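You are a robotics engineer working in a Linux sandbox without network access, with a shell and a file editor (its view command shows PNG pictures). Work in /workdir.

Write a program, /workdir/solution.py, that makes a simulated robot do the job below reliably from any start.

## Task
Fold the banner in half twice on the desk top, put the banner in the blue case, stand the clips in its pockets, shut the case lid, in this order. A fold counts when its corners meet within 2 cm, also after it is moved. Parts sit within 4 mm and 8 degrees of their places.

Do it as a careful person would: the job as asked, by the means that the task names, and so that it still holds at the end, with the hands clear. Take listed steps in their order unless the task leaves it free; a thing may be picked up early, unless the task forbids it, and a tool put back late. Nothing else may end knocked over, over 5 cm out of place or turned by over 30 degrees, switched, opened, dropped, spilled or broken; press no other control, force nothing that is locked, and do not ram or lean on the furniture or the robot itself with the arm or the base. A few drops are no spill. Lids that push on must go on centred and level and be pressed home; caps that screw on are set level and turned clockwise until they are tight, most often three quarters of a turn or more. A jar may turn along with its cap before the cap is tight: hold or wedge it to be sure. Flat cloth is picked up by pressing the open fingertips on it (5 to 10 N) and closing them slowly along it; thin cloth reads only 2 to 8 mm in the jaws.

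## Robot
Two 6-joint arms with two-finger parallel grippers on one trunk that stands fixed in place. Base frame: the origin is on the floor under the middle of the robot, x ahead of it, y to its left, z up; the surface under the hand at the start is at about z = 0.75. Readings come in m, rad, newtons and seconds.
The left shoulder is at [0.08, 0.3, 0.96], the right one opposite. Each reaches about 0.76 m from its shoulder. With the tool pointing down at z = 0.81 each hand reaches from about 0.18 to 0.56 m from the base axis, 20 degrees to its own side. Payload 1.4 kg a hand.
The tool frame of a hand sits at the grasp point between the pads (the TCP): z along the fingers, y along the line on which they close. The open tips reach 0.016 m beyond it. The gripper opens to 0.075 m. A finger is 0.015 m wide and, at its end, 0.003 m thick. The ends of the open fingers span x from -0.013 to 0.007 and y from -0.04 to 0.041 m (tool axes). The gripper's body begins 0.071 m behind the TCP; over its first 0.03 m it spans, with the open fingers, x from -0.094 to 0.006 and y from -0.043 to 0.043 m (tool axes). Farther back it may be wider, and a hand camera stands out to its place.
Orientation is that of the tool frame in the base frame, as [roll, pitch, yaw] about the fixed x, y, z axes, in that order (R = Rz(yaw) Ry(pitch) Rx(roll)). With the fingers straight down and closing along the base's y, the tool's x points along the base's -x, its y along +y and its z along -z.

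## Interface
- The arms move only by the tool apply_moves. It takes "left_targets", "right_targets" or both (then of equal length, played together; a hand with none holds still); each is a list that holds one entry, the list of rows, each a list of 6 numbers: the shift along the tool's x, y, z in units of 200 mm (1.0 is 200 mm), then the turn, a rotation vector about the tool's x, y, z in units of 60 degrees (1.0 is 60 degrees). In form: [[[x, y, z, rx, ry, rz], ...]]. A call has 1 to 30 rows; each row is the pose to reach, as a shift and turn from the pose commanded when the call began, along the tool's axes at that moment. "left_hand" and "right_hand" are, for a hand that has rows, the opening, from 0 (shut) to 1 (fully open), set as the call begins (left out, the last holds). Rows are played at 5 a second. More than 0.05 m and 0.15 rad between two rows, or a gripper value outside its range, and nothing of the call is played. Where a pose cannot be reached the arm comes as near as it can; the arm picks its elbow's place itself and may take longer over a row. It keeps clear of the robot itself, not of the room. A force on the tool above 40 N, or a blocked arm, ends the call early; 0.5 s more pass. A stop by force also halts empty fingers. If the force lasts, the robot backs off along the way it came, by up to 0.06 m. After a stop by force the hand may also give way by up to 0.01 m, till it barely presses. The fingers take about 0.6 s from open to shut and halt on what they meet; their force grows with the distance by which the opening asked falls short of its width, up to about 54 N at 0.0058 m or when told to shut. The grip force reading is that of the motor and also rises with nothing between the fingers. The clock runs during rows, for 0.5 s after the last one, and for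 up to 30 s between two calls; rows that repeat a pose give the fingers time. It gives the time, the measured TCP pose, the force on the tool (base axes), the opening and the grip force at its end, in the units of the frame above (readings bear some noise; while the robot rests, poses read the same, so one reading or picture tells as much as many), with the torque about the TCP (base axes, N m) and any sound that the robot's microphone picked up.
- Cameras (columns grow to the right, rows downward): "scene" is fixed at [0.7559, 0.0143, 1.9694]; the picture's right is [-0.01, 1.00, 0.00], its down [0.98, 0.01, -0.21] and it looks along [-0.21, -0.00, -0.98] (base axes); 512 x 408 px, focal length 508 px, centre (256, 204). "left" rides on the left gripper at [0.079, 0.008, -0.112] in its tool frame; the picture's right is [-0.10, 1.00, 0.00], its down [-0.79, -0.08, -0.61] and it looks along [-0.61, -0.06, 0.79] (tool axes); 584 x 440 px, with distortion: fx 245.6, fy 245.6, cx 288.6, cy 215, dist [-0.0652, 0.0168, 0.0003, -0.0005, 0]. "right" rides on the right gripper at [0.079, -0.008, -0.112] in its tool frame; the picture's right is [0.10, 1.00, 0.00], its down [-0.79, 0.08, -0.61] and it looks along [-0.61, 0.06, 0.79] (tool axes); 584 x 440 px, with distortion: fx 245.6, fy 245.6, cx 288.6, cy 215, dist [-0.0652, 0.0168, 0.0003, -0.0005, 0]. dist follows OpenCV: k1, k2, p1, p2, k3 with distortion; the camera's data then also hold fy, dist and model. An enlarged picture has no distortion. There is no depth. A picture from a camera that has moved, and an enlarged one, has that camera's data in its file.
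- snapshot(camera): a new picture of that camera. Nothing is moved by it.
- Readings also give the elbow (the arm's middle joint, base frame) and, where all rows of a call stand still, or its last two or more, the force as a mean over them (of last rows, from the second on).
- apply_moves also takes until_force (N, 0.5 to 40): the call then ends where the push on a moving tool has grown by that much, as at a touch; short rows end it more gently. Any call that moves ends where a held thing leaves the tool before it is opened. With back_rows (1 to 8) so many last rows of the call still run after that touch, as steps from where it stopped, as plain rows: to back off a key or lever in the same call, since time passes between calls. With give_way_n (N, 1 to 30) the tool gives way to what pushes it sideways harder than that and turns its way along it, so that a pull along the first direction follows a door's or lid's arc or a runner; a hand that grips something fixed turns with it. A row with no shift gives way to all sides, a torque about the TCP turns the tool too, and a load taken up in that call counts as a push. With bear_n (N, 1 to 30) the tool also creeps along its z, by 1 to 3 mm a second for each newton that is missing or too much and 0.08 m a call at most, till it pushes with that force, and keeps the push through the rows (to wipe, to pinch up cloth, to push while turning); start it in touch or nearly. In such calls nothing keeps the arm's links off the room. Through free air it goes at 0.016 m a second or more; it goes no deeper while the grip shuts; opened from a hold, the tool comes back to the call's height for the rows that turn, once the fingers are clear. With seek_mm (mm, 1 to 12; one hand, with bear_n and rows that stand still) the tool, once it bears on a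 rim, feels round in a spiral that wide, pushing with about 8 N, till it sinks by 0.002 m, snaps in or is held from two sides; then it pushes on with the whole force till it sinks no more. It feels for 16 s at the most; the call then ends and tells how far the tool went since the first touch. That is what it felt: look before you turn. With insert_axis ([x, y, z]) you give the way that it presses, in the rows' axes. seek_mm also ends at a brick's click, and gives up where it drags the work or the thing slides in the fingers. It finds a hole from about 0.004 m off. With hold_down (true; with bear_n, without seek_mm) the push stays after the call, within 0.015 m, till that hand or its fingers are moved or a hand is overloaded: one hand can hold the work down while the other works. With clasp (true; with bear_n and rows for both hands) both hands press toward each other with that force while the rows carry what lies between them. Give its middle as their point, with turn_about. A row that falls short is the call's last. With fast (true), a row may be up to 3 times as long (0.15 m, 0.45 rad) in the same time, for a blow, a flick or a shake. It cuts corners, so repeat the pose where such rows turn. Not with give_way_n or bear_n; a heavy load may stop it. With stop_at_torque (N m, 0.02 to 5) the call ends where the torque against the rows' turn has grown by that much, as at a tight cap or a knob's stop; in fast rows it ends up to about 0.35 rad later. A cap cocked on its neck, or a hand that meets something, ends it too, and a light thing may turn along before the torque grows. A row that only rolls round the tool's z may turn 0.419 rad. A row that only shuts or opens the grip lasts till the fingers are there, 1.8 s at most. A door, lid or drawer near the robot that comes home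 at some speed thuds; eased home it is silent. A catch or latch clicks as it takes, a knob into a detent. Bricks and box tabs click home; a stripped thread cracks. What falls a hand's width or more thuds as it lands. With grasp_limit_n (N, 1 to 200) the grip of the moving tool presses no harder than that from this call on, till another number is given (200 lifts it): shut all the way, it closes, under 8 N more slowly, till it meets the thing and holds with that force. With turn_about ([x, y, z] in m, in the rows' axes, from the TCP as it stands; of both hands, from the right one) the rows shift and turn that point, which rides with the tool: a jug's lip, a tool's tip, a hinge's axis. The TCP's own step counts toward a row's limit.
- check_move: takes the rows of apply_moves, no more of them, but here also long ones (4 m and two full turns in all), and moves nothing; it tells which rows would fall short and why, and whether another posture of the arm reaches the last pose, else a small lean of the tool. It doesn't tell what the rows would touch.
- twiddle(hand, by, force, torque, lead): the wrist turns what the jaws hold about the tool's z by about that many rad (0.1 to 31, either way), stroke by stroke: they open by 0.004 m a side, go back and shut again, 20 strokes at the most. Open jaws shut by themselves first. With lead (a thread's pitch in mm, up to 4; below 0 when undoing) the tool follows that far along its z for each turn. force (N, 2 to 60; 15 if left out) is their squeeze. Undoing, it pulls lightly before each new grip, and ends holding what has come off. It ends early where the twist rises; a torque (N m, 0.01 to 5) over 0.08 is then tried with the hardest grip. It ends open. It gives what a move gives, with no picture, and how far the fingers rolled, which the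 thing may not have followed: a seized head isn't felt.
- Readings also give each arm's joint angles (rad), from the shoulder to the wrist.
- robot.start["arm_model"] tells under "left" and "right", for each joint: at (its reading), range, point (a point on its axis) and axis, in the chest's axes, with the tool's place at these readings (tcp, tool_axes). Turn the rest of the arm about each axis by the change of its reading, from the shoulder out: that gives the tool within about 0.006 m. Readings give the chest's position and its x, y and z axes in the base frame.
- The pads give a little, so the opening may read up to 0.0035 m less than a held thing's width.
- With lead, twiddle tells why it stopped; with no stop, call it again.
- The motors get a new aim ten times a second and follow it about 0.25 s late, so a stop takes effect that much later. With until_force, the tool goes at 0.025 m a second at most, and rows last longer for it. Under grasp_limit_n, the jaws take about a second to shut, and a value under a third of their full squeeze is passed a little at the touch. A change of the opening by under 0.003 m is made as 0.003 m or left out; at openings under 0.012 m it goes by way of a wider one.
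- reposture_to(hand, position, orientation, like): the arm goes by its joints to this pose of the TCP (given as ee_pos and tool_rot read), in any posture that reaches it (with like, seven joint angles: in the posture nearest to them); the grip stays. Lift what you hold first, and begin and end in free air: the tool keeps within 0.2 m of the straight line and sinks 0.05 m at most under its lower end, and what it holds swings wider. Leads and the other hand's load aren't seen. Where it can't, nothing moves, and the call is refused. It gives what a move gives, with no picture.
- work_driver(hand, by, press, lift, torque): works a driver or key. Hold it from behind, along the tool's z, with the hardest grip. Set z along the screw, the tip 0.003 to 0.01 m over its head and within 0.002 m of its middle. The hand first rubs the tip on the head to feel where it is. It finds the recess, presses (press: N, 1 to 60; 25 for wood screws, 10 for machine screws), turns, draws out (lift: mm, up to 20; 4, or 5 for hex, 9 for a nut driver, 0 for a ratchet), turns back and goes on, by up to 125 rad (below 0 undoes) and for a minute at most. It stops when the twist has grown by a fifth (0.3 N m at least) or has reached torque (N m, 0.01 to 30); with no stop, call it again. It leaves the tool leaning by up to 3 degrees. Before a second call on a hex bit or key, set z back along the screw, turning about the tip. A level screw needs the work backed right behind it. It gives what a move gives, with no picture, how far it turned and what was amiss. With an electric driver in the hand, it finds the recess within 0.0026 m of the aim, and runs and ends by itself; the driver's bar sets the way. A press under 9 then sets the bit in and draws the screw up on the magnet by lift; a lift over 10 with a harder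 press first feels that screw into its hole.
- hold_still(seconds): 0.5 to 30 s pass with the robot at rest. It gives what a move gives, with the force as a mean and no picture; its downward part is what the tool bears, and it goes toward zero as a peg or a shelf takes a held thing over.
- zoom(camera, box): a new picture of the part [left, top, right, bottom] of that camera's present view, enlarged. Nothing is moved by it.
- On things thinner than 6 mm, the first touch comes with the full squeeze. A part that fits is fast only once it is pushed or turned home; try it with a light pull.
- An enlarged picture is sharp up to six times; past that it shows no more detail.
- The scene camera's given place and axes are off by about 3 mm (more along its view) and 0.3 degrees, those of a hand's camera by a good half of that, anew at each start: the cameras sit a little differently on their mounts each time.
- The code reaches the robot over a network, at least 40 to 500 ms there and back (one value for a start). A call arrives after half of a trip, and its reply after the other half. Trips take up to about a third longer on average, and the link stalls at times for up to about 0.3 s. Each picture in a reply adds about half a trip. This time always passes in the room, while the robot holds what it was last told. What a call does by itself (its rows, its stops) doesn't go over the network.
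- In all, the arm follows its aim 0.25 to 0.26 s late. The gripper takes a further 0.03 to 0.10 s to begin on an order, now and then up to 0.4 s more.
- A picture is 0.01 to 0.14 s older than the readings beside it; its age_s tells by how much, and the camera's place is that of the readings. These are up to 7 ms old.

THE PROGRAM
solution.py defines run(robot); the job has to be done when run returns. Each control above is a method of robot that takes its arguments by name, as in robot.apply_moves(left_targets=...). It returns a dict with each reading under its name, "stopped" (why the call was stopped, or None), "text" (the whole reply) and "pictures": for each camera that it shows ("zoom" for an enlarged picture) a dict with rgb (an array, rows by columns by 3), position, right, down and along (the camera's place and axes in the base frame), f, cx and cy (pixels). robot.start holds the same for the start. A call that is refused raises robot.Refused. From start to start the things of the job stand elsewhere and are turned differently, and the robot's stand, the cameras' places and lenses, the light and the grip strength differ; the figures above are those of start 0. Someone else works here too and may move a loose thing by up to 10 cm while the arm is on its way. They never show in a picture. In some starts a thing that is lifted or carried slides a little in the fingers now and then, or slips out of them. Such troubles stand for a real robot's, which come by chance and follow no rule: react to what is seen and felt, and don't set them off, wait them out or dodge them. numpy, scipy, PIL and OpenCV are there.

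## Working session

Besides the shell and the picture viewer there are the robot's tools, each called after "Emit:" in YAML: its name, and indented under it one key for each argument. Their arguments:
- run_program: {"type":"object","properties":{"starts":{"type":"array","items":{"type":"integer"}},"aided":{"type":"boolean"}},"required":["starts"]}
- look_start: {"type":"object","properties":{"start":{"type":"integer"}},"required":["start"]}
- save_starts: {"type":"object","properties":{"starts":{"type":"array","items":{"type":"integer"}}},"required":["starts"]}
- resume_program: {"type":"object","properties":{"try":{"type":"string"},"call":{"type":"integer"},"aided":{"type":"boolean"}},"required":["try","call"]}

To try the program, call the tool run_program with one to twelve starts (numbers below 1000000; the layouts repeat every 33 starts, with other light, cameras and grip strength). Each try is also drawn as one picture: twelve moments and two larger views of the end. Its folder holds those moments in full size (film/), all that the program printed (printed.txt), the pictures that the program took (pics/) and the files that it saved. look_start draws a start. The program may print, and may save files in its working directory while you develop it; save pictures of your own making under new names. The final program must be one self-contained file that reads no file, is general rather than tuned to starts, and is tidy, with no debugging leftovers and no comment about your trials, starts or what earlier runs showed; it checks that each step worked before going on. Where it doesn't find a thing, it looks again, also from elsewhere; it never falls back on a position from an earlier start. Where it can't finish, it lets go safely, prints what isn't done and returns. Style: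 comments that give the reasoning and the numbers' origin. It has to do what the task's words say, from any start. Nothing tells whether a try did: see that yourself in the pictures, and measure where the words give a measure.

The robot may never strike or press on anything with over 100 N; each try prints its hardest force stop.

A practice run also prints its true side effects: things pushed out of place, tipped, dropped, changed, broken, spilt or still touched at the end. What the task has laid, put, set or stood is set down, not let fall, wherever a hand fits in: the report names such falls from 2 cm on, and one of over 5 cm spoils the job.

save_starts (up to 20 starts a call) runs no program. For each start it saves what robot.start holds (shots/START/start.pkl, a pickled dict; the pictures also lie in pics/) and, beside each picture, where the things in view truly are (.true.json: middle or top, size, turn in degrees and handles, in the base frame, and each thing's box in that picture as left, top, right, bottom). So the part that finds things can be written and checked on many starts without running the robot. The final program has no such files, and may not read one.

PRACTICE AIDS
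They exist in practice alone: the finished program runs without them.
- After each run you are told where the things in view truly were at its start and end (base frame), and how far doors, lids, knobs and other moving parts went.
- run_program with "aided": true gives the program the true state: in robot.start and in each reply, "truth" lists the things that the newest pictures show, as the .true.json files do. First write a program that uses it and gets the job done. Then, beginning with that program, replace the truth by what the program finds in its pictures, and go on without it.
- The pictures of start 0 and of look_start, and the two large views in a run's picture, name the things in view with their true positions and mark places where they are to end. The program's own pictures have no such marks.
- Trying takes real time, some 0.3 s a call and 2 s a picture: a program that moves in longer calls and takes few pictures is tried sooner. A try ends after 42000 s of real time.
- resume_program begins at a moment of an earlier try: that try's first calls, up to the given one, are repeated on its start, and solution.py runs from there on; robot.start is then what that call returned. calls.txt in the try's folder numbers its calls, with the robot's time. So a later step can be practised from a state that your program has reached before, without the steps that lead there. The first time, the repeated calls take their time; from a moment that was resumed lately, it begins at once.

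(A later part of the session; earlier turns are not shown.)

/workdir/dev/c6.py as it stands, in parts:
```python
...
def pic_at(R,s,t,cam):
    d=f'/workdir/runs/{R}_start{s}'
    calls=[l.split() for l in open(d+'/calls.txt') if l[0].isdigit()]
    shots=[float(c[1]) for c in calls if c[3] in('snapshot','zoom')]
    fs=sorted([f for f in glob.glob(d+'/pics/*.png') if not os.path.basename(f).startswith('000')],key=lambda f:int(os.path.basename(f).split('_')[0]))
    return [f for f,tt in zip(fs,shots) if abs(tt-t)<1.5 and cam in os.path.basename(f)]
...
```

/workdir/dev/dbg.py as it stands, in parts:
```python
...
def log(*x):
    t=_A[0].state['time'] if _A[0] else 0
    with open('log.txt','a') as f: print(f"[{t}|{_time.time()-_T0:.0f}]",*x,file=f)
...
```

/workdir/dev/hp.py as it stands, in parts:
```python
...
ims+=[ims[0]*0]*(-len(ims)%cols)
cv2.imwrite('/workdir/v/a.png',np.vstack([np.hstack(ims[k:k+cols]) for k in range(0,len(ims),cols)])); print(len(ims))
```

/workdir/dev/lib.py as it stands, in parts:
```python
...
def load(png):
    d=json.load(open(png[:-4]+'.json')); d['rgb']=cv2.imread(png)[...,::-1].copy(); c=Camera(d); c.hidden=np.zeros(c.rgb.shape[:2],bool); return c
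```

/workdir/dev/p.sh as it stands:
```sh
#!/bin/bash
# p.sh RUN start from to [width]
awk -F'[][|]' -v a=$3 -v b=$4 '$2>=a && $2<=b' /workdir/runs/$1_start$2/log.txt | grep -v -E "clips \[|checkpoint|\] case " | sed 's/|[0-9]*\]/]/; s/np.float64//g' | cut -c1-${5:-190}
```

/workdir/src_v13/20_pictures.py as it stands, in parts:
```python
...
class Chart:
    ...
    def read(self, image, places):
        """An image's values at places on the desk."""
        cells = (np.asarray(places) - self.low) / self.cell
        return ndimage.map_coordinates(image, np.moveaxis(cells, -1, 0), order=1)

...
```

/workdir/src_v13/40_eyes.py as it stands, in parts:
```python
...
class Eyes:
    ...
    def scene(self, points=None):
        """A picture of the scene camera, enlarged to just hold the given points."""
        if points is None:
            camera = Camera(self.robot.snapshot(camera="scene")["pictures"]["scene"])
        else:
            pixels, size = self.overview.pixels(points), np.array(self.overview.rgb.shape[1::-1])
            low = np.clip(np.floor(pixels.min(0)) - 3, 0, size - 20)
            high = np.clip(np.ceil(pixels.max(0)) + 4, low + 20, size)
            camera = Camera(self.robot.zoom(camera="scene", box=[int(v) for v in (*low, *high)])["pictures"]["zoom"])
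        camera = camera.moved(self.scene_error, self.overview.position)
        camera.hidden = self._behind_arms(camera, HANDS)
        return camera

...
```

```bash
cd /workdir; python3 - <<'E'
import re
for n in (35,44,45,57,58,46,48,50,62,43,53,42):
    L=open(f'runs/048_start{n}/log.txt').read().splitlines()
    for i,l in enumerate(L):
        if 'FOLD1 true' in l:
            j=i
            while 'checkpoint flat' not in L[j]: j-=1
            k=j
            while 'TRUE' not in L[k]: k-=1
            f=lambda s:re.sub(r'^\[[^\]]*\] *','',s)
            sh=[x for x in L[k-1:k] if 'sheet' in x]
            print(n,l.split('|')[0][1:],re.search(r'true (\d+ \w+)',l)[1],'| d',re.search(r' d (\S+)',sh[0])[1] if sh else '', 'w',re.search(r' w (\S+)',sh[0])[1] if sh else '',f(L[k])[5:])
            P=[re.search(r'press (\S+) shut (\S+) up \S+ gap (\S+)',x).groups() for x in L[j:i] if ' pinch ' in x]
            print('     ',' '.join(f'{p[0]}>{p[1]} g{float(p[2])*1000:.1f}' for p in P),'still',[f(x)[6:] for x in L[j:i] if 'still' in x][0].split(' span')[0],'end',l[l.index('] [[')+2:])
E
```

```text
35 269.1 26 False | d [257,255,255,256,259] w 420 1:[3,204,1] 2:[2,-208,6] 0:[224,205,2] 3:[221,-206,6]
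      2,-0,-0>-1,0,-0 g2.2 0,1,1>2,1,2 g2.0 still [[22,218,-101],[-4,207,-124],[-11,-199,-132],[7,-195,-134]] end [[25,209,1],[1,198,1],[1,-210,7],[-1,-204,1]]
44 873.5 5 True | d [243,243,245,251,259] w 414 0:[-1,209,1] 3:[-1,-206,1] 1:[197,203,5] 2:[222,-207,3]
      1,1,-3>1,2,-3 g2.0 1,-2,1>-3,-2,1 g2.0 still [[2,211,-124],[17,205,-120],[18,-204,-131],[-2,-203,-134]] end [[-1,209,9],[-1,207,7],[1,-208,2],[-2,-204,2]]
45 416.6 10 True | d [257,255,255,256,258] w 419 0:[2,204,2] 3:[3,-206,7] 1:[221,205,2] 2:[221,-205,2]
      -2,1,-3>-1,-1,-3 g2.1 -0,1,1>3,0,1 g2.1 still [[2,204,-126],[15,206,-128],[9,-206,-135],[-14,-202,-132]] end [[1,202,5],[-1,206,1],[1,-209,1],[3,-206,10]]
45 853.4 11 True | d [256,255,256,258,258] w 417 2:[1,206,5] 1:[2,-203,10] 3:[219,205,2] 0:[221,-206,8]
      -2,1,-3>-2,-0,-3 g2.1 0,1,1>4,1,1 g2.1 still [[15,-206,-132],[-6,-204,-132],[-1,207,-127],[22,202,-127]] end [[1,-208,2],[2,-203,12],[1,206,5],[0,206,1]]
57 411.8 68 False | d [257,256,257,256,255] w 418 1:[-2,206,1] 2:[-2,-210,1] 0:[221,203,3] 3:[221,-196,14]
      -1,1,1>-3,1,1 g1.9 -7,-10,6>-10,-17,5 g0.0 -1,-4,5>-7,-13,5 g2.2 still [[14,226,-121],[7,202,-128],[4,-209,-98],[12,-177,-168]] end [[3,203,1],[-5,178,5],[65,-227,1],[2,-204,11]]
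57 819.7 2 True | d [257,256,257,258,259] w 415 1:[-4,205,1] 2:[0,-210,1] 0:[220,205,5] 3:[225,-198,15]
      -1,1,1>-3,1,1 g1.9 3,10,6>4,17,5 g1.9 still [[7,209,-126],[7,209,-128],[-5,-203,-134],[-3,-198,-133]] end [[-1,206,1],[-3,206,2],[3,-207,9],[2,-206,9]]
58 332.6 28 False | d [254,253,254,257,257] w 413 1:[-3,202,1] 2:[3,-207,13] 0:[219,215,6] 3:[218,-197,2]
      2,-1,-2>2,1,-2 g2.1 0,-2,-0>-3,-1,-0 g2.1 still [[23,221,-99],[11,191,-119],[-10,-204,-131],[12,-192,-132]] end [[19,213,1],[-2,195,1],[3,-211,14],[-1,-199,1]]
58 630.5 11 True | d [253,255,257,257,259] w 416 0:[-2,207,1] 3:[2,-205,9] 1:[216,205,2] 2:[221,-203,7]
      -2,-2,-2>-1,-2,-2 g2.0 1,-1,-0>-5,-1,-0 g2.1 still [[-8,209,-128],[14,209,-127],[15,-203,-131],[-2,-203,-130]] end [[-1,209,2],[-1,209,1],[0,-207,1],[1,-204,11]]
46 341.1 17 False | d [251,253,255,256,255] w 413 1:[4,201,9] 2:[-3,-206,6] 0:[210,203,2] 3:[211,-201,3]
      0,-0,1>1,-1,1 g2.1 4,6,5>4,14,4 g2.1 still [[12,218,-116],[-6,206,-120],[-3,-200,-138],[12,-195,-136]] end [[14,209,1],[5,197,9],[-2,-208,9],[2,-204,1]]
46 703.1 17 True | d [256,255,256,257,256] w 418 1:[5,201,13] 2:[-2,-208,1] 0:[224,208,2] 3:[216,-199,2]
      -1,0,1>-3,0,1 g2.1 -2,-2,3>-3,-10,3 g2.1 still [[19,211,-122],[-5,207,-123],[7,-202,-136],[12,-196,-135]] end [[2,208,1],[5,199,15],[-2,-208,2],[6,-206,1]]
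48 409.9 23 False | d [236,238,238,238,238] w 415 1:[-3,208,1] 2:[0,-204,1] 0:[195,206,2] 3:[187,-204,2]
      0,-0,-1>1,-0,-1 g1.9 -3,0,3>-9,-6,3 g1.9 still [[11,222,-106],[12,202,-117],[3,-201,-136],[7,-192,-134]] end [[17,214,1],[-3,203,1],[-1,-210,1],[2,-202,1]]
48 494.4 14 False | d [257,256,255,254,255] w 417 0:[3,208,1] 3:[-2,-207,2] 1:[217,199,2] 2:[215,-214,1]
      -1,0,-1>2,1,-1 g2.2 -1,0,3>-1,-9,3 g1.9 still [[5,223,-98],[35,201,-111],[13,-199,-138],[-11,-189,-137]] end [[10,212,1],[-2,205,1],[-3,-213,1],[-3,-202,3]]
50 254.4 10 True | d [253,252,254,256,254] w 416 1:[-3,207,1] 2:[2,-202,1] 0:[226,213,3] 3:[213,-194,2]
      1,-1,-1>-1,-3,-1 g1.9 -2,1,0>-9,3,0 g1.9 still [[9,206,-125],[5,197,-131],[-3,-205,-126],[12,-203,-130]] end [[3,208,1],[-4,201,1],[2,-205,2],[2,-204,1]]
50 749.7 5 True | d [239,249,253,254,258] w 411 1:[0,205,1] 2:[3,-203,2] 0:[199,201,12] 3:[219,-201,5]
      -1,1,-1>2,2,-1 g1.9 1,0,0>-3,4,0 g1.9 still [[21,203,-121],[2,200,-130],[-7,-203,-124],[20,-202,-126]] end [[1,209,1],[-1,204,2],[4,-204,3],[2,-203,2]]
62 311.5 11 True | d [239,236,240,246,246] w 414 1:[-1,204,1] 2:[-3,-201,1] 0:[205,209,1] 3:[202,-197,2]
      -1,-1,-1>6,2,-1 g2.1 -1,1,1>-3,4,1 g2.1 still [[20,208,-125],[12,194,-125],[3,-196,-125],[11,-201,-130]] end [[3,211,1],[-1,201,2],[-2,-201,2],[-2,-204,1]]
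62 717.4 13 True | d [242,240,240,239,241] w 415 0:[-2,208,2] 3:[3,-206,11] 1:[191,204,2] 2:[206,-211,1]
      -0,1,-1>4,4,-2 g2.1 -2,1,0>-7,2,1 g2.1 still [[-9,206,-133],[31,198,-130],[11,-207,-128],[-2,-205,-124]] end [[-2,209,3],[4,207,1],[1,-209,1],[3,-202,12]]
43 653.0 19 False | d [256,254,255,255,255] w 417 1:[-1,211,1] 2:[-3,-206,1] 0:[227,208,19] 3:[218,-195,4]
      0,1,-2>-0,0,-2 g2.0 -1,-0,0>-5,-1,0 g2.0 still [[19,207,-118],[5,193,-127],[9,-219,-108],[15,-200,-130]] end [[2,216,1],[-4,201,1],[10,-210,2],[-1,-195,1]]
43 819.2 43 False | d [260,257,254,253,256] w 411 0:[-1,211,1] 3:[-1,-204,1] 1:[222,205,2] 2:[220,-206,4]
      0,1,-2>-1,1,-2 g2.0 0,0,0>6,1,0 g2.2 still [[4,209,-128],[16,199,-127],[23,-215,-102],[-5,-201,-132]] end [[-2,212,2],[0,202,1],[41,-212,2],[0,-200,1]]
43 899.2 26 False | d [254,256,256,255,254] w 414 1:[-2,209,1] 2:[-2,-205,7] 0:[215,204,9] 3:[214,-203,11]
      -0,0,-2>2,-0,-2 g2.0 -0,-1,1>-4,-2,0 g2.0 still [[3,217,-106],[-3,204,-127],[-21,-206,-126],[9,-192,-118]] end [[20,213,1],[-3,201,1],[-1,-209,7],[23,-200,1]]
53 343.0 28 False | d [255,255,256,257,254] w 417 1:[-3,210,1] 2:[0,-204,1] 0:[223,214,4] 3:[216,-195,3]
      -0,0,-2>-0,0,-2 g1.9 0,0,4>6,4,4 g1.9 still [[23,226,-100],[-4,211,-126],[5,-200,-136],[10,-185,-134]] end [[23,216,1],[-1,201,1],[1,-210,1],[7,-197,1]]
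53 640.1 6 True | d [258,256,256,255,257] w 415 3:[2,204,3] 0:[-1,-202,7] 2:[221,204,2] 1:[218,-205,14]
      1,-0,-1>1,-0,-2 g1.9 1,-0,3>3,1,3 g1.9 still [[-10,-196,-132],[2,-200,-134],[14,211,-126],[-8,209,-127]] end [[-1,-201,7],[0,-207,7],[4,208,1],[1,203,3]]
53 1064.5 41 True | d [256,255,255,254,254] w 414 2:[-2,209,1] 1:[2,-203,12] 3:[225,193,23] 0:[214,-209,9]
      1,1,-2>1,2,-2 g1.9 5,4,3>13,7,3 g2.2 still [[17,-213,-107],[-14,-198,-125],[-2,211,-129],[-4,198,-127]] end [[38,-214,3],[1,-198,11],[-2,210,1],[0,201,1]]
42 270.8 9 True | d [245,253,256,256,258] w 419 1:[-4,205,1] 2:[-3,-206,1] 0:[194,201,15] 3:[216,-201,6]
      -1,1,-2>0,0,-2 g1.9 -1,-0,1>-3,1,1 g2.2 still [[20,210,-124],[14,198,-124],[-2,-206,-133],[6,-203,-135]] end [[-2,211,1],[-5,202,1],[-4,-206,2],[1,-206,1]]
42 687.6 27 False | d [259,246,238,236,235] w 413 2:[2,209,1] 1:[6,-199,17] 3:[220,203,2] 0:[188,-204,11]
      1,-2,-2>-1,-5,-2 g2.2 2,1,1>9,-0,1 g2.2 still [[13,-211,-108],[-17,-195,-125],[2,210,-124],[16,197,-128]] end [[22,-209,5],[7,-191,19],[2,213,1],[-1,202,1]]
42 772.8 8 True | d [239,238,239,239,240] w 413 3:[-4,205,1] 0:[-2,-207,3] 2:[192,211,1] 1:[191,-199,13]
      1,-1,-2>2,0,-2 g2.2 1,0,2>2,-0,1 g1.9 still [[-10,-204,-133],[-6,-196,-128],[11,211,-126],[10,204,-128]] end [[-1,-210,7],[2,-207,6],[-1,207,1],[-6,201,1]]
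```

```bash
cd /workdir; cat > dev/f1.py <<'E'
# f1.py RUN start:time ... the zoomed scene picture taken at that time, with rectified crop
import sys,glob,os,cv2,numpy as np
R=sys.argv[1]; cols=int(sys.argv[2]); W=int(sys.argv[3]); ims=[]
for spec in sys.argv[4:]:
    s,t=spec.split(':'); d=f'/workdir/runs/{R}_start{s}'
    calls=[l.split() for l in open(d+'/calls.txt') if l[0].isdigit()]
    shots=[float(c[1]) for c in calls if c[3] in('snapshot','zoom')]
    fs=sorted([f for f in glob.glob(d+'/pics/*.png') if not os.path.basename(f).startswith('000')],key=lambda f:int(os.path.basename(f).split('_')[0]))
    c=[(abs(u-float(t)),-k,f) for k,(f,u) in enumerate(zip(fs,shots)) if 'zoom' in f]
    near=[x for x in c if x[0]<min(c)[0]+2.5]
    import json
    f=max(near,key=lambda x:json.load(open(x[2][:-4]+'.json'))['f'])[2]
    i=np.clip(cv2.imread(f)*1.3,0,255).astype(np.uint8); k=W/max(i.shape[:2]); i=cv2.resize(i,None,fx=k,fy=k,interpolation=cv2.INTER_AREA)
    o=np.zeros((W*8//10,W,3),np.uint8); o[:min(len(o),len(i)),:i.shape[1]]=i[:len(o),:W]; cv2.putText(o,spec,(3,16),0,.55,(0,255,255),2); ims.append(o)
ims+=[ims[0]*0]*(-len(ims)%cols)
cv2.imwrite('/workdir/v/a.png',np.vstack([np.hstack(ims[k:k+cols]) for k in range(0,len(ims),cols)]))
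E
python3 dev/f1.py 048 4 400 35:269 58:332 46:341 48:410 48:494 43:653 43:819 43:899 53:343 53:1064 42:687 57:411
```

```text
(no output)
```

View /workdir/v/a.png

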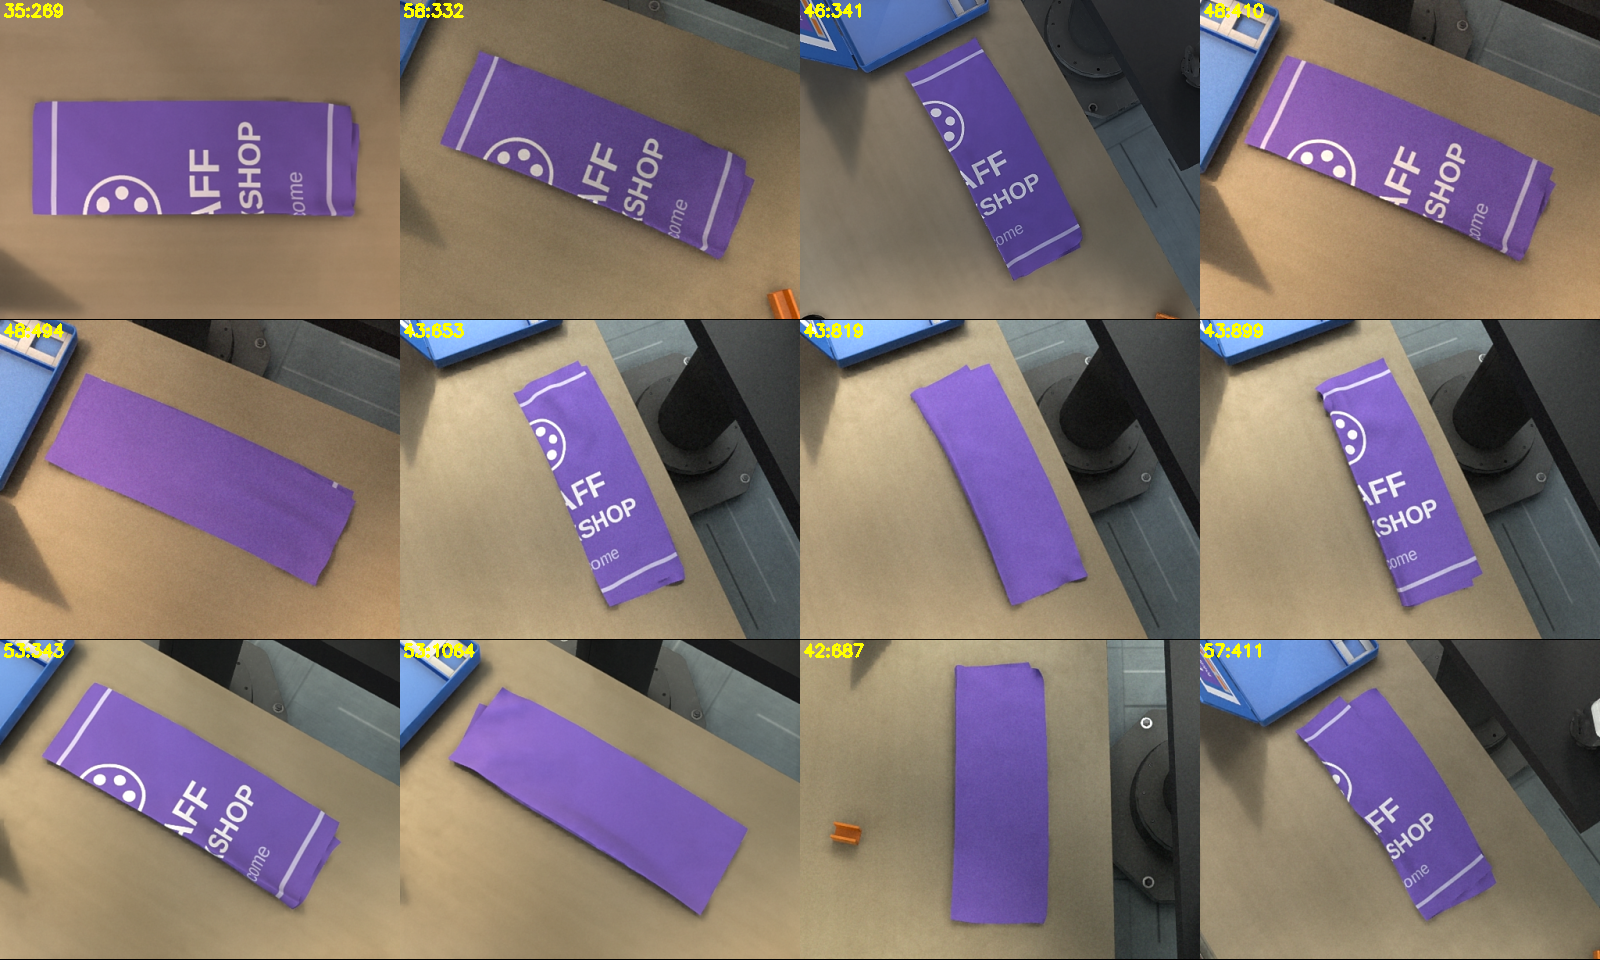

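```bash
cd /workdir; python3 dev/f1.py 048 6 265 35:309 57:457 57:954 58:373 58:770 46:376 48:533 50:364 50:860 62:427 43:943 53:385 53:774 44:209 45:131 46:132 48:709 48:884 50:531 50:1021 43:215 43:266 58:928 46:1062 35:487 35:566 35:644 44:360 44:442 44:524
```

```text
(no output)
```

View /workdir/v/a.png

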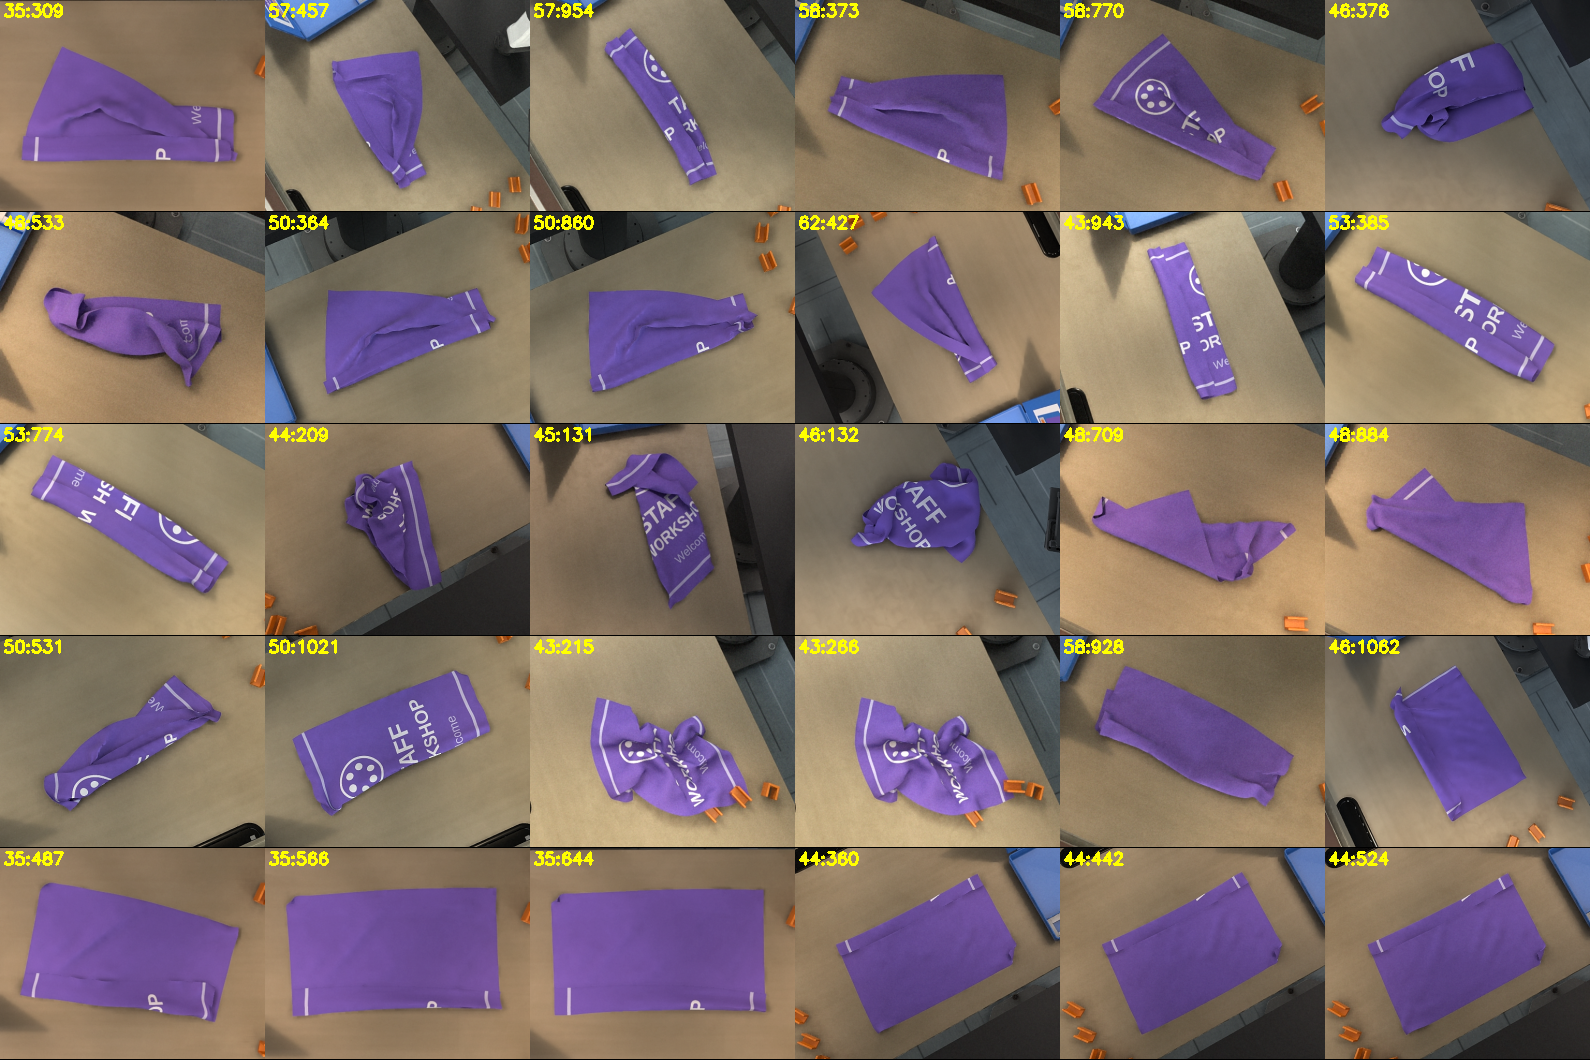

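```bash
cd /workdir; python3 - <<'E'
import re
for n in (35,44,45,57,58,46,48,50,62,43,53,42):
    L=open(f'runs/048_start{n}/log.txt').read().splitlines()
    for i,l in enumerate(L):
        if 'UNFOLD' in l:
            P=[];res=''
            for x in L[i+1:]:
                m=re.search(r'pinch (\w).*shut (\S+) up \S+ gap (\S+)',x)
                if m: P.append(f'{m[1]}{float(m[3])*1000:.1f}')
                if 'sheet' in x: res=re.search(r' d (\S+)',x)[1]; break
            print(n,l.split('|')[0][1:],P,res)
E
for s in "44 77 209" "45 78 131" "46 67 132" "43 107 266" "48 533 884" "50 364 531" "58 770 928"; do set -- $s; echo == $s; dev/p.sh 048 $1 $2 $3 150 | grep -v "sheet\|clips\|TEXT\|ban \|case \|checkpoint\|shaken\|lane" | sed -E 's/\|[0-9]+\]/]/; s/ang ([0-9]+) yaw.*gap/a\1 gap/; s/exp .* off/off/' | cut -c1-105; done
```

```text
35 269.1 ['l3.7', 'r14.1'] [124,130,170,207,236]
57 411.8 ['l3.0', 'r1.9'] [135,170,223,256,259]
57 909.7 ['l3.0', 'r3.3'] [78,80,85,89,91]
58 332.6 ['l13.0', 'r2.7'] [236,219,187,149,122]
58 727.2 ['l3.6', 'r2.0'] [117,129,172,213,242]
46 341.1 ['l13.8', 'r12.2'] [197,253,271,232,178]
48 409.9 ['l12.9', 'r1.9'] [257,256,255,254,255]
48 494.4 ['l2.2', 'r3.0'] [161,112,112,93,73]
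50 320.1 ['l2.1', 'r1.9'] [123,141,176,209,237]
50 817.8 ['l2.6', 'r2.1'] [122,151,190,222,241]
62 385.2 ['l2.1', 'r3.4'] [243,212,171,123,110]
43 653.0 ['l13.0', 'r2.0'] [242,240,238,241,250]
43 819.2 ['l14.4', 'r1.8'] [254,256,256,255,254]
43 899.2 ['l3.4', 'r2.4'] [103,104,104,102,107]
53 343.0 ['l3.0', 'r2.7'] [101,107,107,101,98]
53 729.7 ['l2.7', 'r2.7'] [88,99,98,96,101]
42 687.6 ['l13.7', 'r13.7'] [239,238,239,239,240]
== 44 77 209
[77.0] ROUND diagonal False
[91.1] pinch l [387,188] a28 gap 0.0024
[99.4]    single ['[2,10,31,28]']
[102.6] trailing r off [-3,227] from holder 122 2.5
[114.1] pinch r [357,191] a94 gap 0.0017
[118.0] taut 295
[118.0]    taut ['[2,13,31,30]', '[30,19,23,2]']
[129.2]    single ['[38,47,27,1]']
[132.5] trailing l off [3,11] from holder 360 0.2
[139.3] STOP row 1 (left hand): the held thing left the tool
[143.5] pinch l [363,105] a58 gap 0.0024
[152.3] taut 446
[152.3]    taut ['[19,2,35,46]', '[39,45,23,2]']
[165.8] upper right striped right 0.2
[173.8] trailing r off [-12,10] from holder 362 0.4
[186.2] pinch r [303,124] a86 gap 0.0
[196.1] pinch r [303,124] a86 gap 0.0102
[196.1] STOP row 9 (right hand): the held thing left the tool
== 45 78 131
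[78.0] ROUND diagonal False
[86.5] STOP row 1 (left hand): the held thing left the tool
[91.7] pinch l [412,279] a16 gap 0.0122
[99.8]    single ['[3,27,49,39]']
[103.8] trailing r off [18,-58] from holder 407 1.0
[112.2] STOP row 1 (right hand): the held thing left the tool
[116.5] pinch r [378,-93] a91 gap 0.0017
[116.5] STOP row 9 (left hand): the held thing left the tool
== 46 67 132
[67.4] ROUND diagonal False
[81.4] pinch l [472,346] a73 gap 0.0
[92.7] pinch l [472,346] a73 gap 0.0016
[101.3]    single ['[5,23,46,34]']
[104.5] trailing r off [-28,6] from holder 342 1.0
[116.8] pinch r [357,121] a95 gap 0.0117
[116.8] STOP row 13 (right hand): the held thing left the tool
== 43 107 266
[107.6]   TRUE 0:[12,102,28] 1:[13,-92,1] 3:[236,-42,1] 2:[166,-278,1]
[107.6] ROUND diagonal False
[113.6] STOP row 7 (left hand): FORCE 40 N (the readings are from after the stop) ([0.4033, 0.5375, 0.769
[126.0] pinch l [380,534] a89 gap 0.0244
[134.7]    single ['[81,67,63,78]']
[178.8] sight l [2,0] 27 foot -1 0.94
[181.7] pick l [575,231] yaw -63 tilt 0.2 twist 4.7 off [0,3,2]
[183.6] gap 0.0394
[189.0] put l [412,530] off [-1,3,-2] [-1.2, 0.6, 5.2]
[215.2] ROUND diagonal False
[225.1] STOP row 1 (left hand): FORCE 40 N (the readings are from after the stop) ([0.4524, 0.544, 0.77],
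[227.3] pinch l [423,541] a84 gap 0.0
[238.0] pinch l [423,541] a84 gap 0.0
== 48 533 884
[533.8] ROUND diagonal False
[542.3] STOP row 1 (left hand): the held thing left the tool
[548.0] pinch l [509,355] a38 gap 0.0026
[556.5]    single ['[3,19,45,38]']
[560.7] trailing r off [-10,64] from holder 284 1.1
[573.5] pinch r [370,129] a79 gap 0.0019
[581.9] taut 393
[581.9]    taut ['[3,17,41,33]', '[41,37,2,8]']
[594.3]    single ['[38,35,2,6]']
[597.9] trailing l off [49,-46] from holder 307 1.2
[608.2] pinch l [428,134] a98 gap 0.0022
[615.1] taut 373
[615.1]    taut ['[10,6,39,33]', '[41,34,2,6]']
[626.5]    single ['[12,10,38,38]']
[629.7] trailing r off [9,47] from holder 301 1.3
[643.1] pinch r [388,112] a122 gap 0.0019
[651.8] taut 386
[651.8]    taut ['[12,8,40,36]', '[42,37,3,20]']
[663.1]    single ['[43,36,3,20]']
[666.7] trailing l off [62,-63] from holder 293 1.2
[677.8] pinch l [441,117] a63 gap 0.0026
[682.9] taut 319
[682.9]    taut ['[19,3,33,21]', '[39,34,3,20]']
[709.6] ROUND diagonal False
[721.9] pinch l [471,505] a53 gap 0.0019
[730.5]    single ['[2,23,47,36]']
[733.7] trailing r off [-15,45] from holder 303 1.6
[742.2] STOP row 1 (right hand): the held thing left the tool
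[746.2] pinch r [365,110] a128 gap 0.0022
[754.5] taut 410
[754.5]    taut ['[2,25,45,36]', '[41,23,3,26]']
[766.7]    single ['[34,21,3,23]']
[770.4] trailing l off [49,-140] from holder 215 2.0
[782.4] pinch l [429,40] a105 gap 0.0019
[786.5] taut 295
[786.5]    taut ['[14,10,33,37]', '[36,27,3,26]']
[798.8]    single ['[14,7,39,41]']
[802.0] trailing r off [-27,35] from holder 314 1.0
[814.5] pinch r [353,99] a103 gap 0.0022
[821.5] taut 394
[821.5]    taut ['[14,10,38,40]', '[37,44,20,2]']
[834.1]    single ['[39,44,18,1]']
[837.8] trailing l off [67,-41] from holder 315 1.3
[844.1] STOP row 1 (left hand): the held thing left the tool
[849.1] pinch l [447,139] a91 gap 0.0019
[857.9] taut 409
[857.9]    taut ['[17,4,38,42]', '[36,41,20,2]']
== 50 364 531
[364.8]   TRUE 1:[53,185,4] 3:[-5,-177,1] 0:[71,222,5] 2:[216,-189,1]
[364.8] ROUND diagonal False
[373.3] STOP row 1 (left hand): the held thing left the tool
[378.9] pinch l [449,124] a92 gap 0.0021
[387.9]    single ['[7,14,43,40]']
[391.9] trailing r off [1,81] from holder 268 1.4
[402.6] pinch r [378,-9] a91 gap 0.0021
[409.9] taut 389
[409.9]    taut ['[9,15,40,34]', '[39,39,2,7]']
[421.8]    single ['[37,36,2,4]']
[424.9] trailing l off [42,-72] from holder 280 1.1
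[437.0] pinch l [420,-82] a90 gap 0.0022
[443.6] taut 373
[443.6]    taut ['[11,13,39,35]', '[37,37,2,6]']
[455.0]    single ['[7,12,43,40]']
[458.1] trailing r off [-84,75] from holder 287 1.8
[470.3] pinch r [293,-15] a118 gap 0.0022
[476.1] taut 347
[476.1]    taut ['[10,13,37,39]', '[40,38,5,11]']
[487.6]    single ['[38,38,4,10]']
[490.9] trailing l off [24,-62] from holder 288 1.4
[503.6] pinch l [402,-72] a79 gap 0.0021
[510.9] taut 373
[510.9]    taut ['[1,3,38,38]', '[38,38,4,11]']
== 58 770 928
[770.5]   TRUE 0:[48,196,5] 2:[-4,-185,1] 1:[51,207,2] 3:[214,-172,5]
[770.5] ROUND diagonal False
[778.9] STOP row 1 (left hand): the held thing left the tool
[782.5] pinch l [437,418] a86 gap 0.0021
[791.2]    single ['[10,7,40,42]']
[795.2] trailing r off [-46,70] from holder 283 1.2
[806.7] pinch r [314,34] a102 gap 0.0022
[813.0] taut 358
[813.0]    taut ['[13,8,39,40]', '[39,37,12,13]']
[825.0]    single ['[42,40,8,11]']
[828.2] trailing l off [-76,-69] from holder 290 1.9
[838.1] pinch l [284,26] a143 gap 0.0133
[844.4] taut 358
[844.4]    taut ['[13,11,39,38]', '[40,40,12,13]']
[855.7]    single ['[16,10,40,41]']
[858.9] trailing r off [-42,44] from holder 308 0.7
[869.6] pinch r [318,9] a97 gap 0.0021
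[875.8] taut 357
[875.8]    taut ['[14,10,40,41]', '[40,39,8,13]']
[886.2]    single ['[39,38,7,11]']
[889.4] trailing l off [-19,-83] from holder 267 0.9
[900.6] pinch l [341,12] a93 gap 0.0022
[906.1] taut 349
[906.1]    taut ['[7,7,39,38]', '[38,38,9,13]']
```

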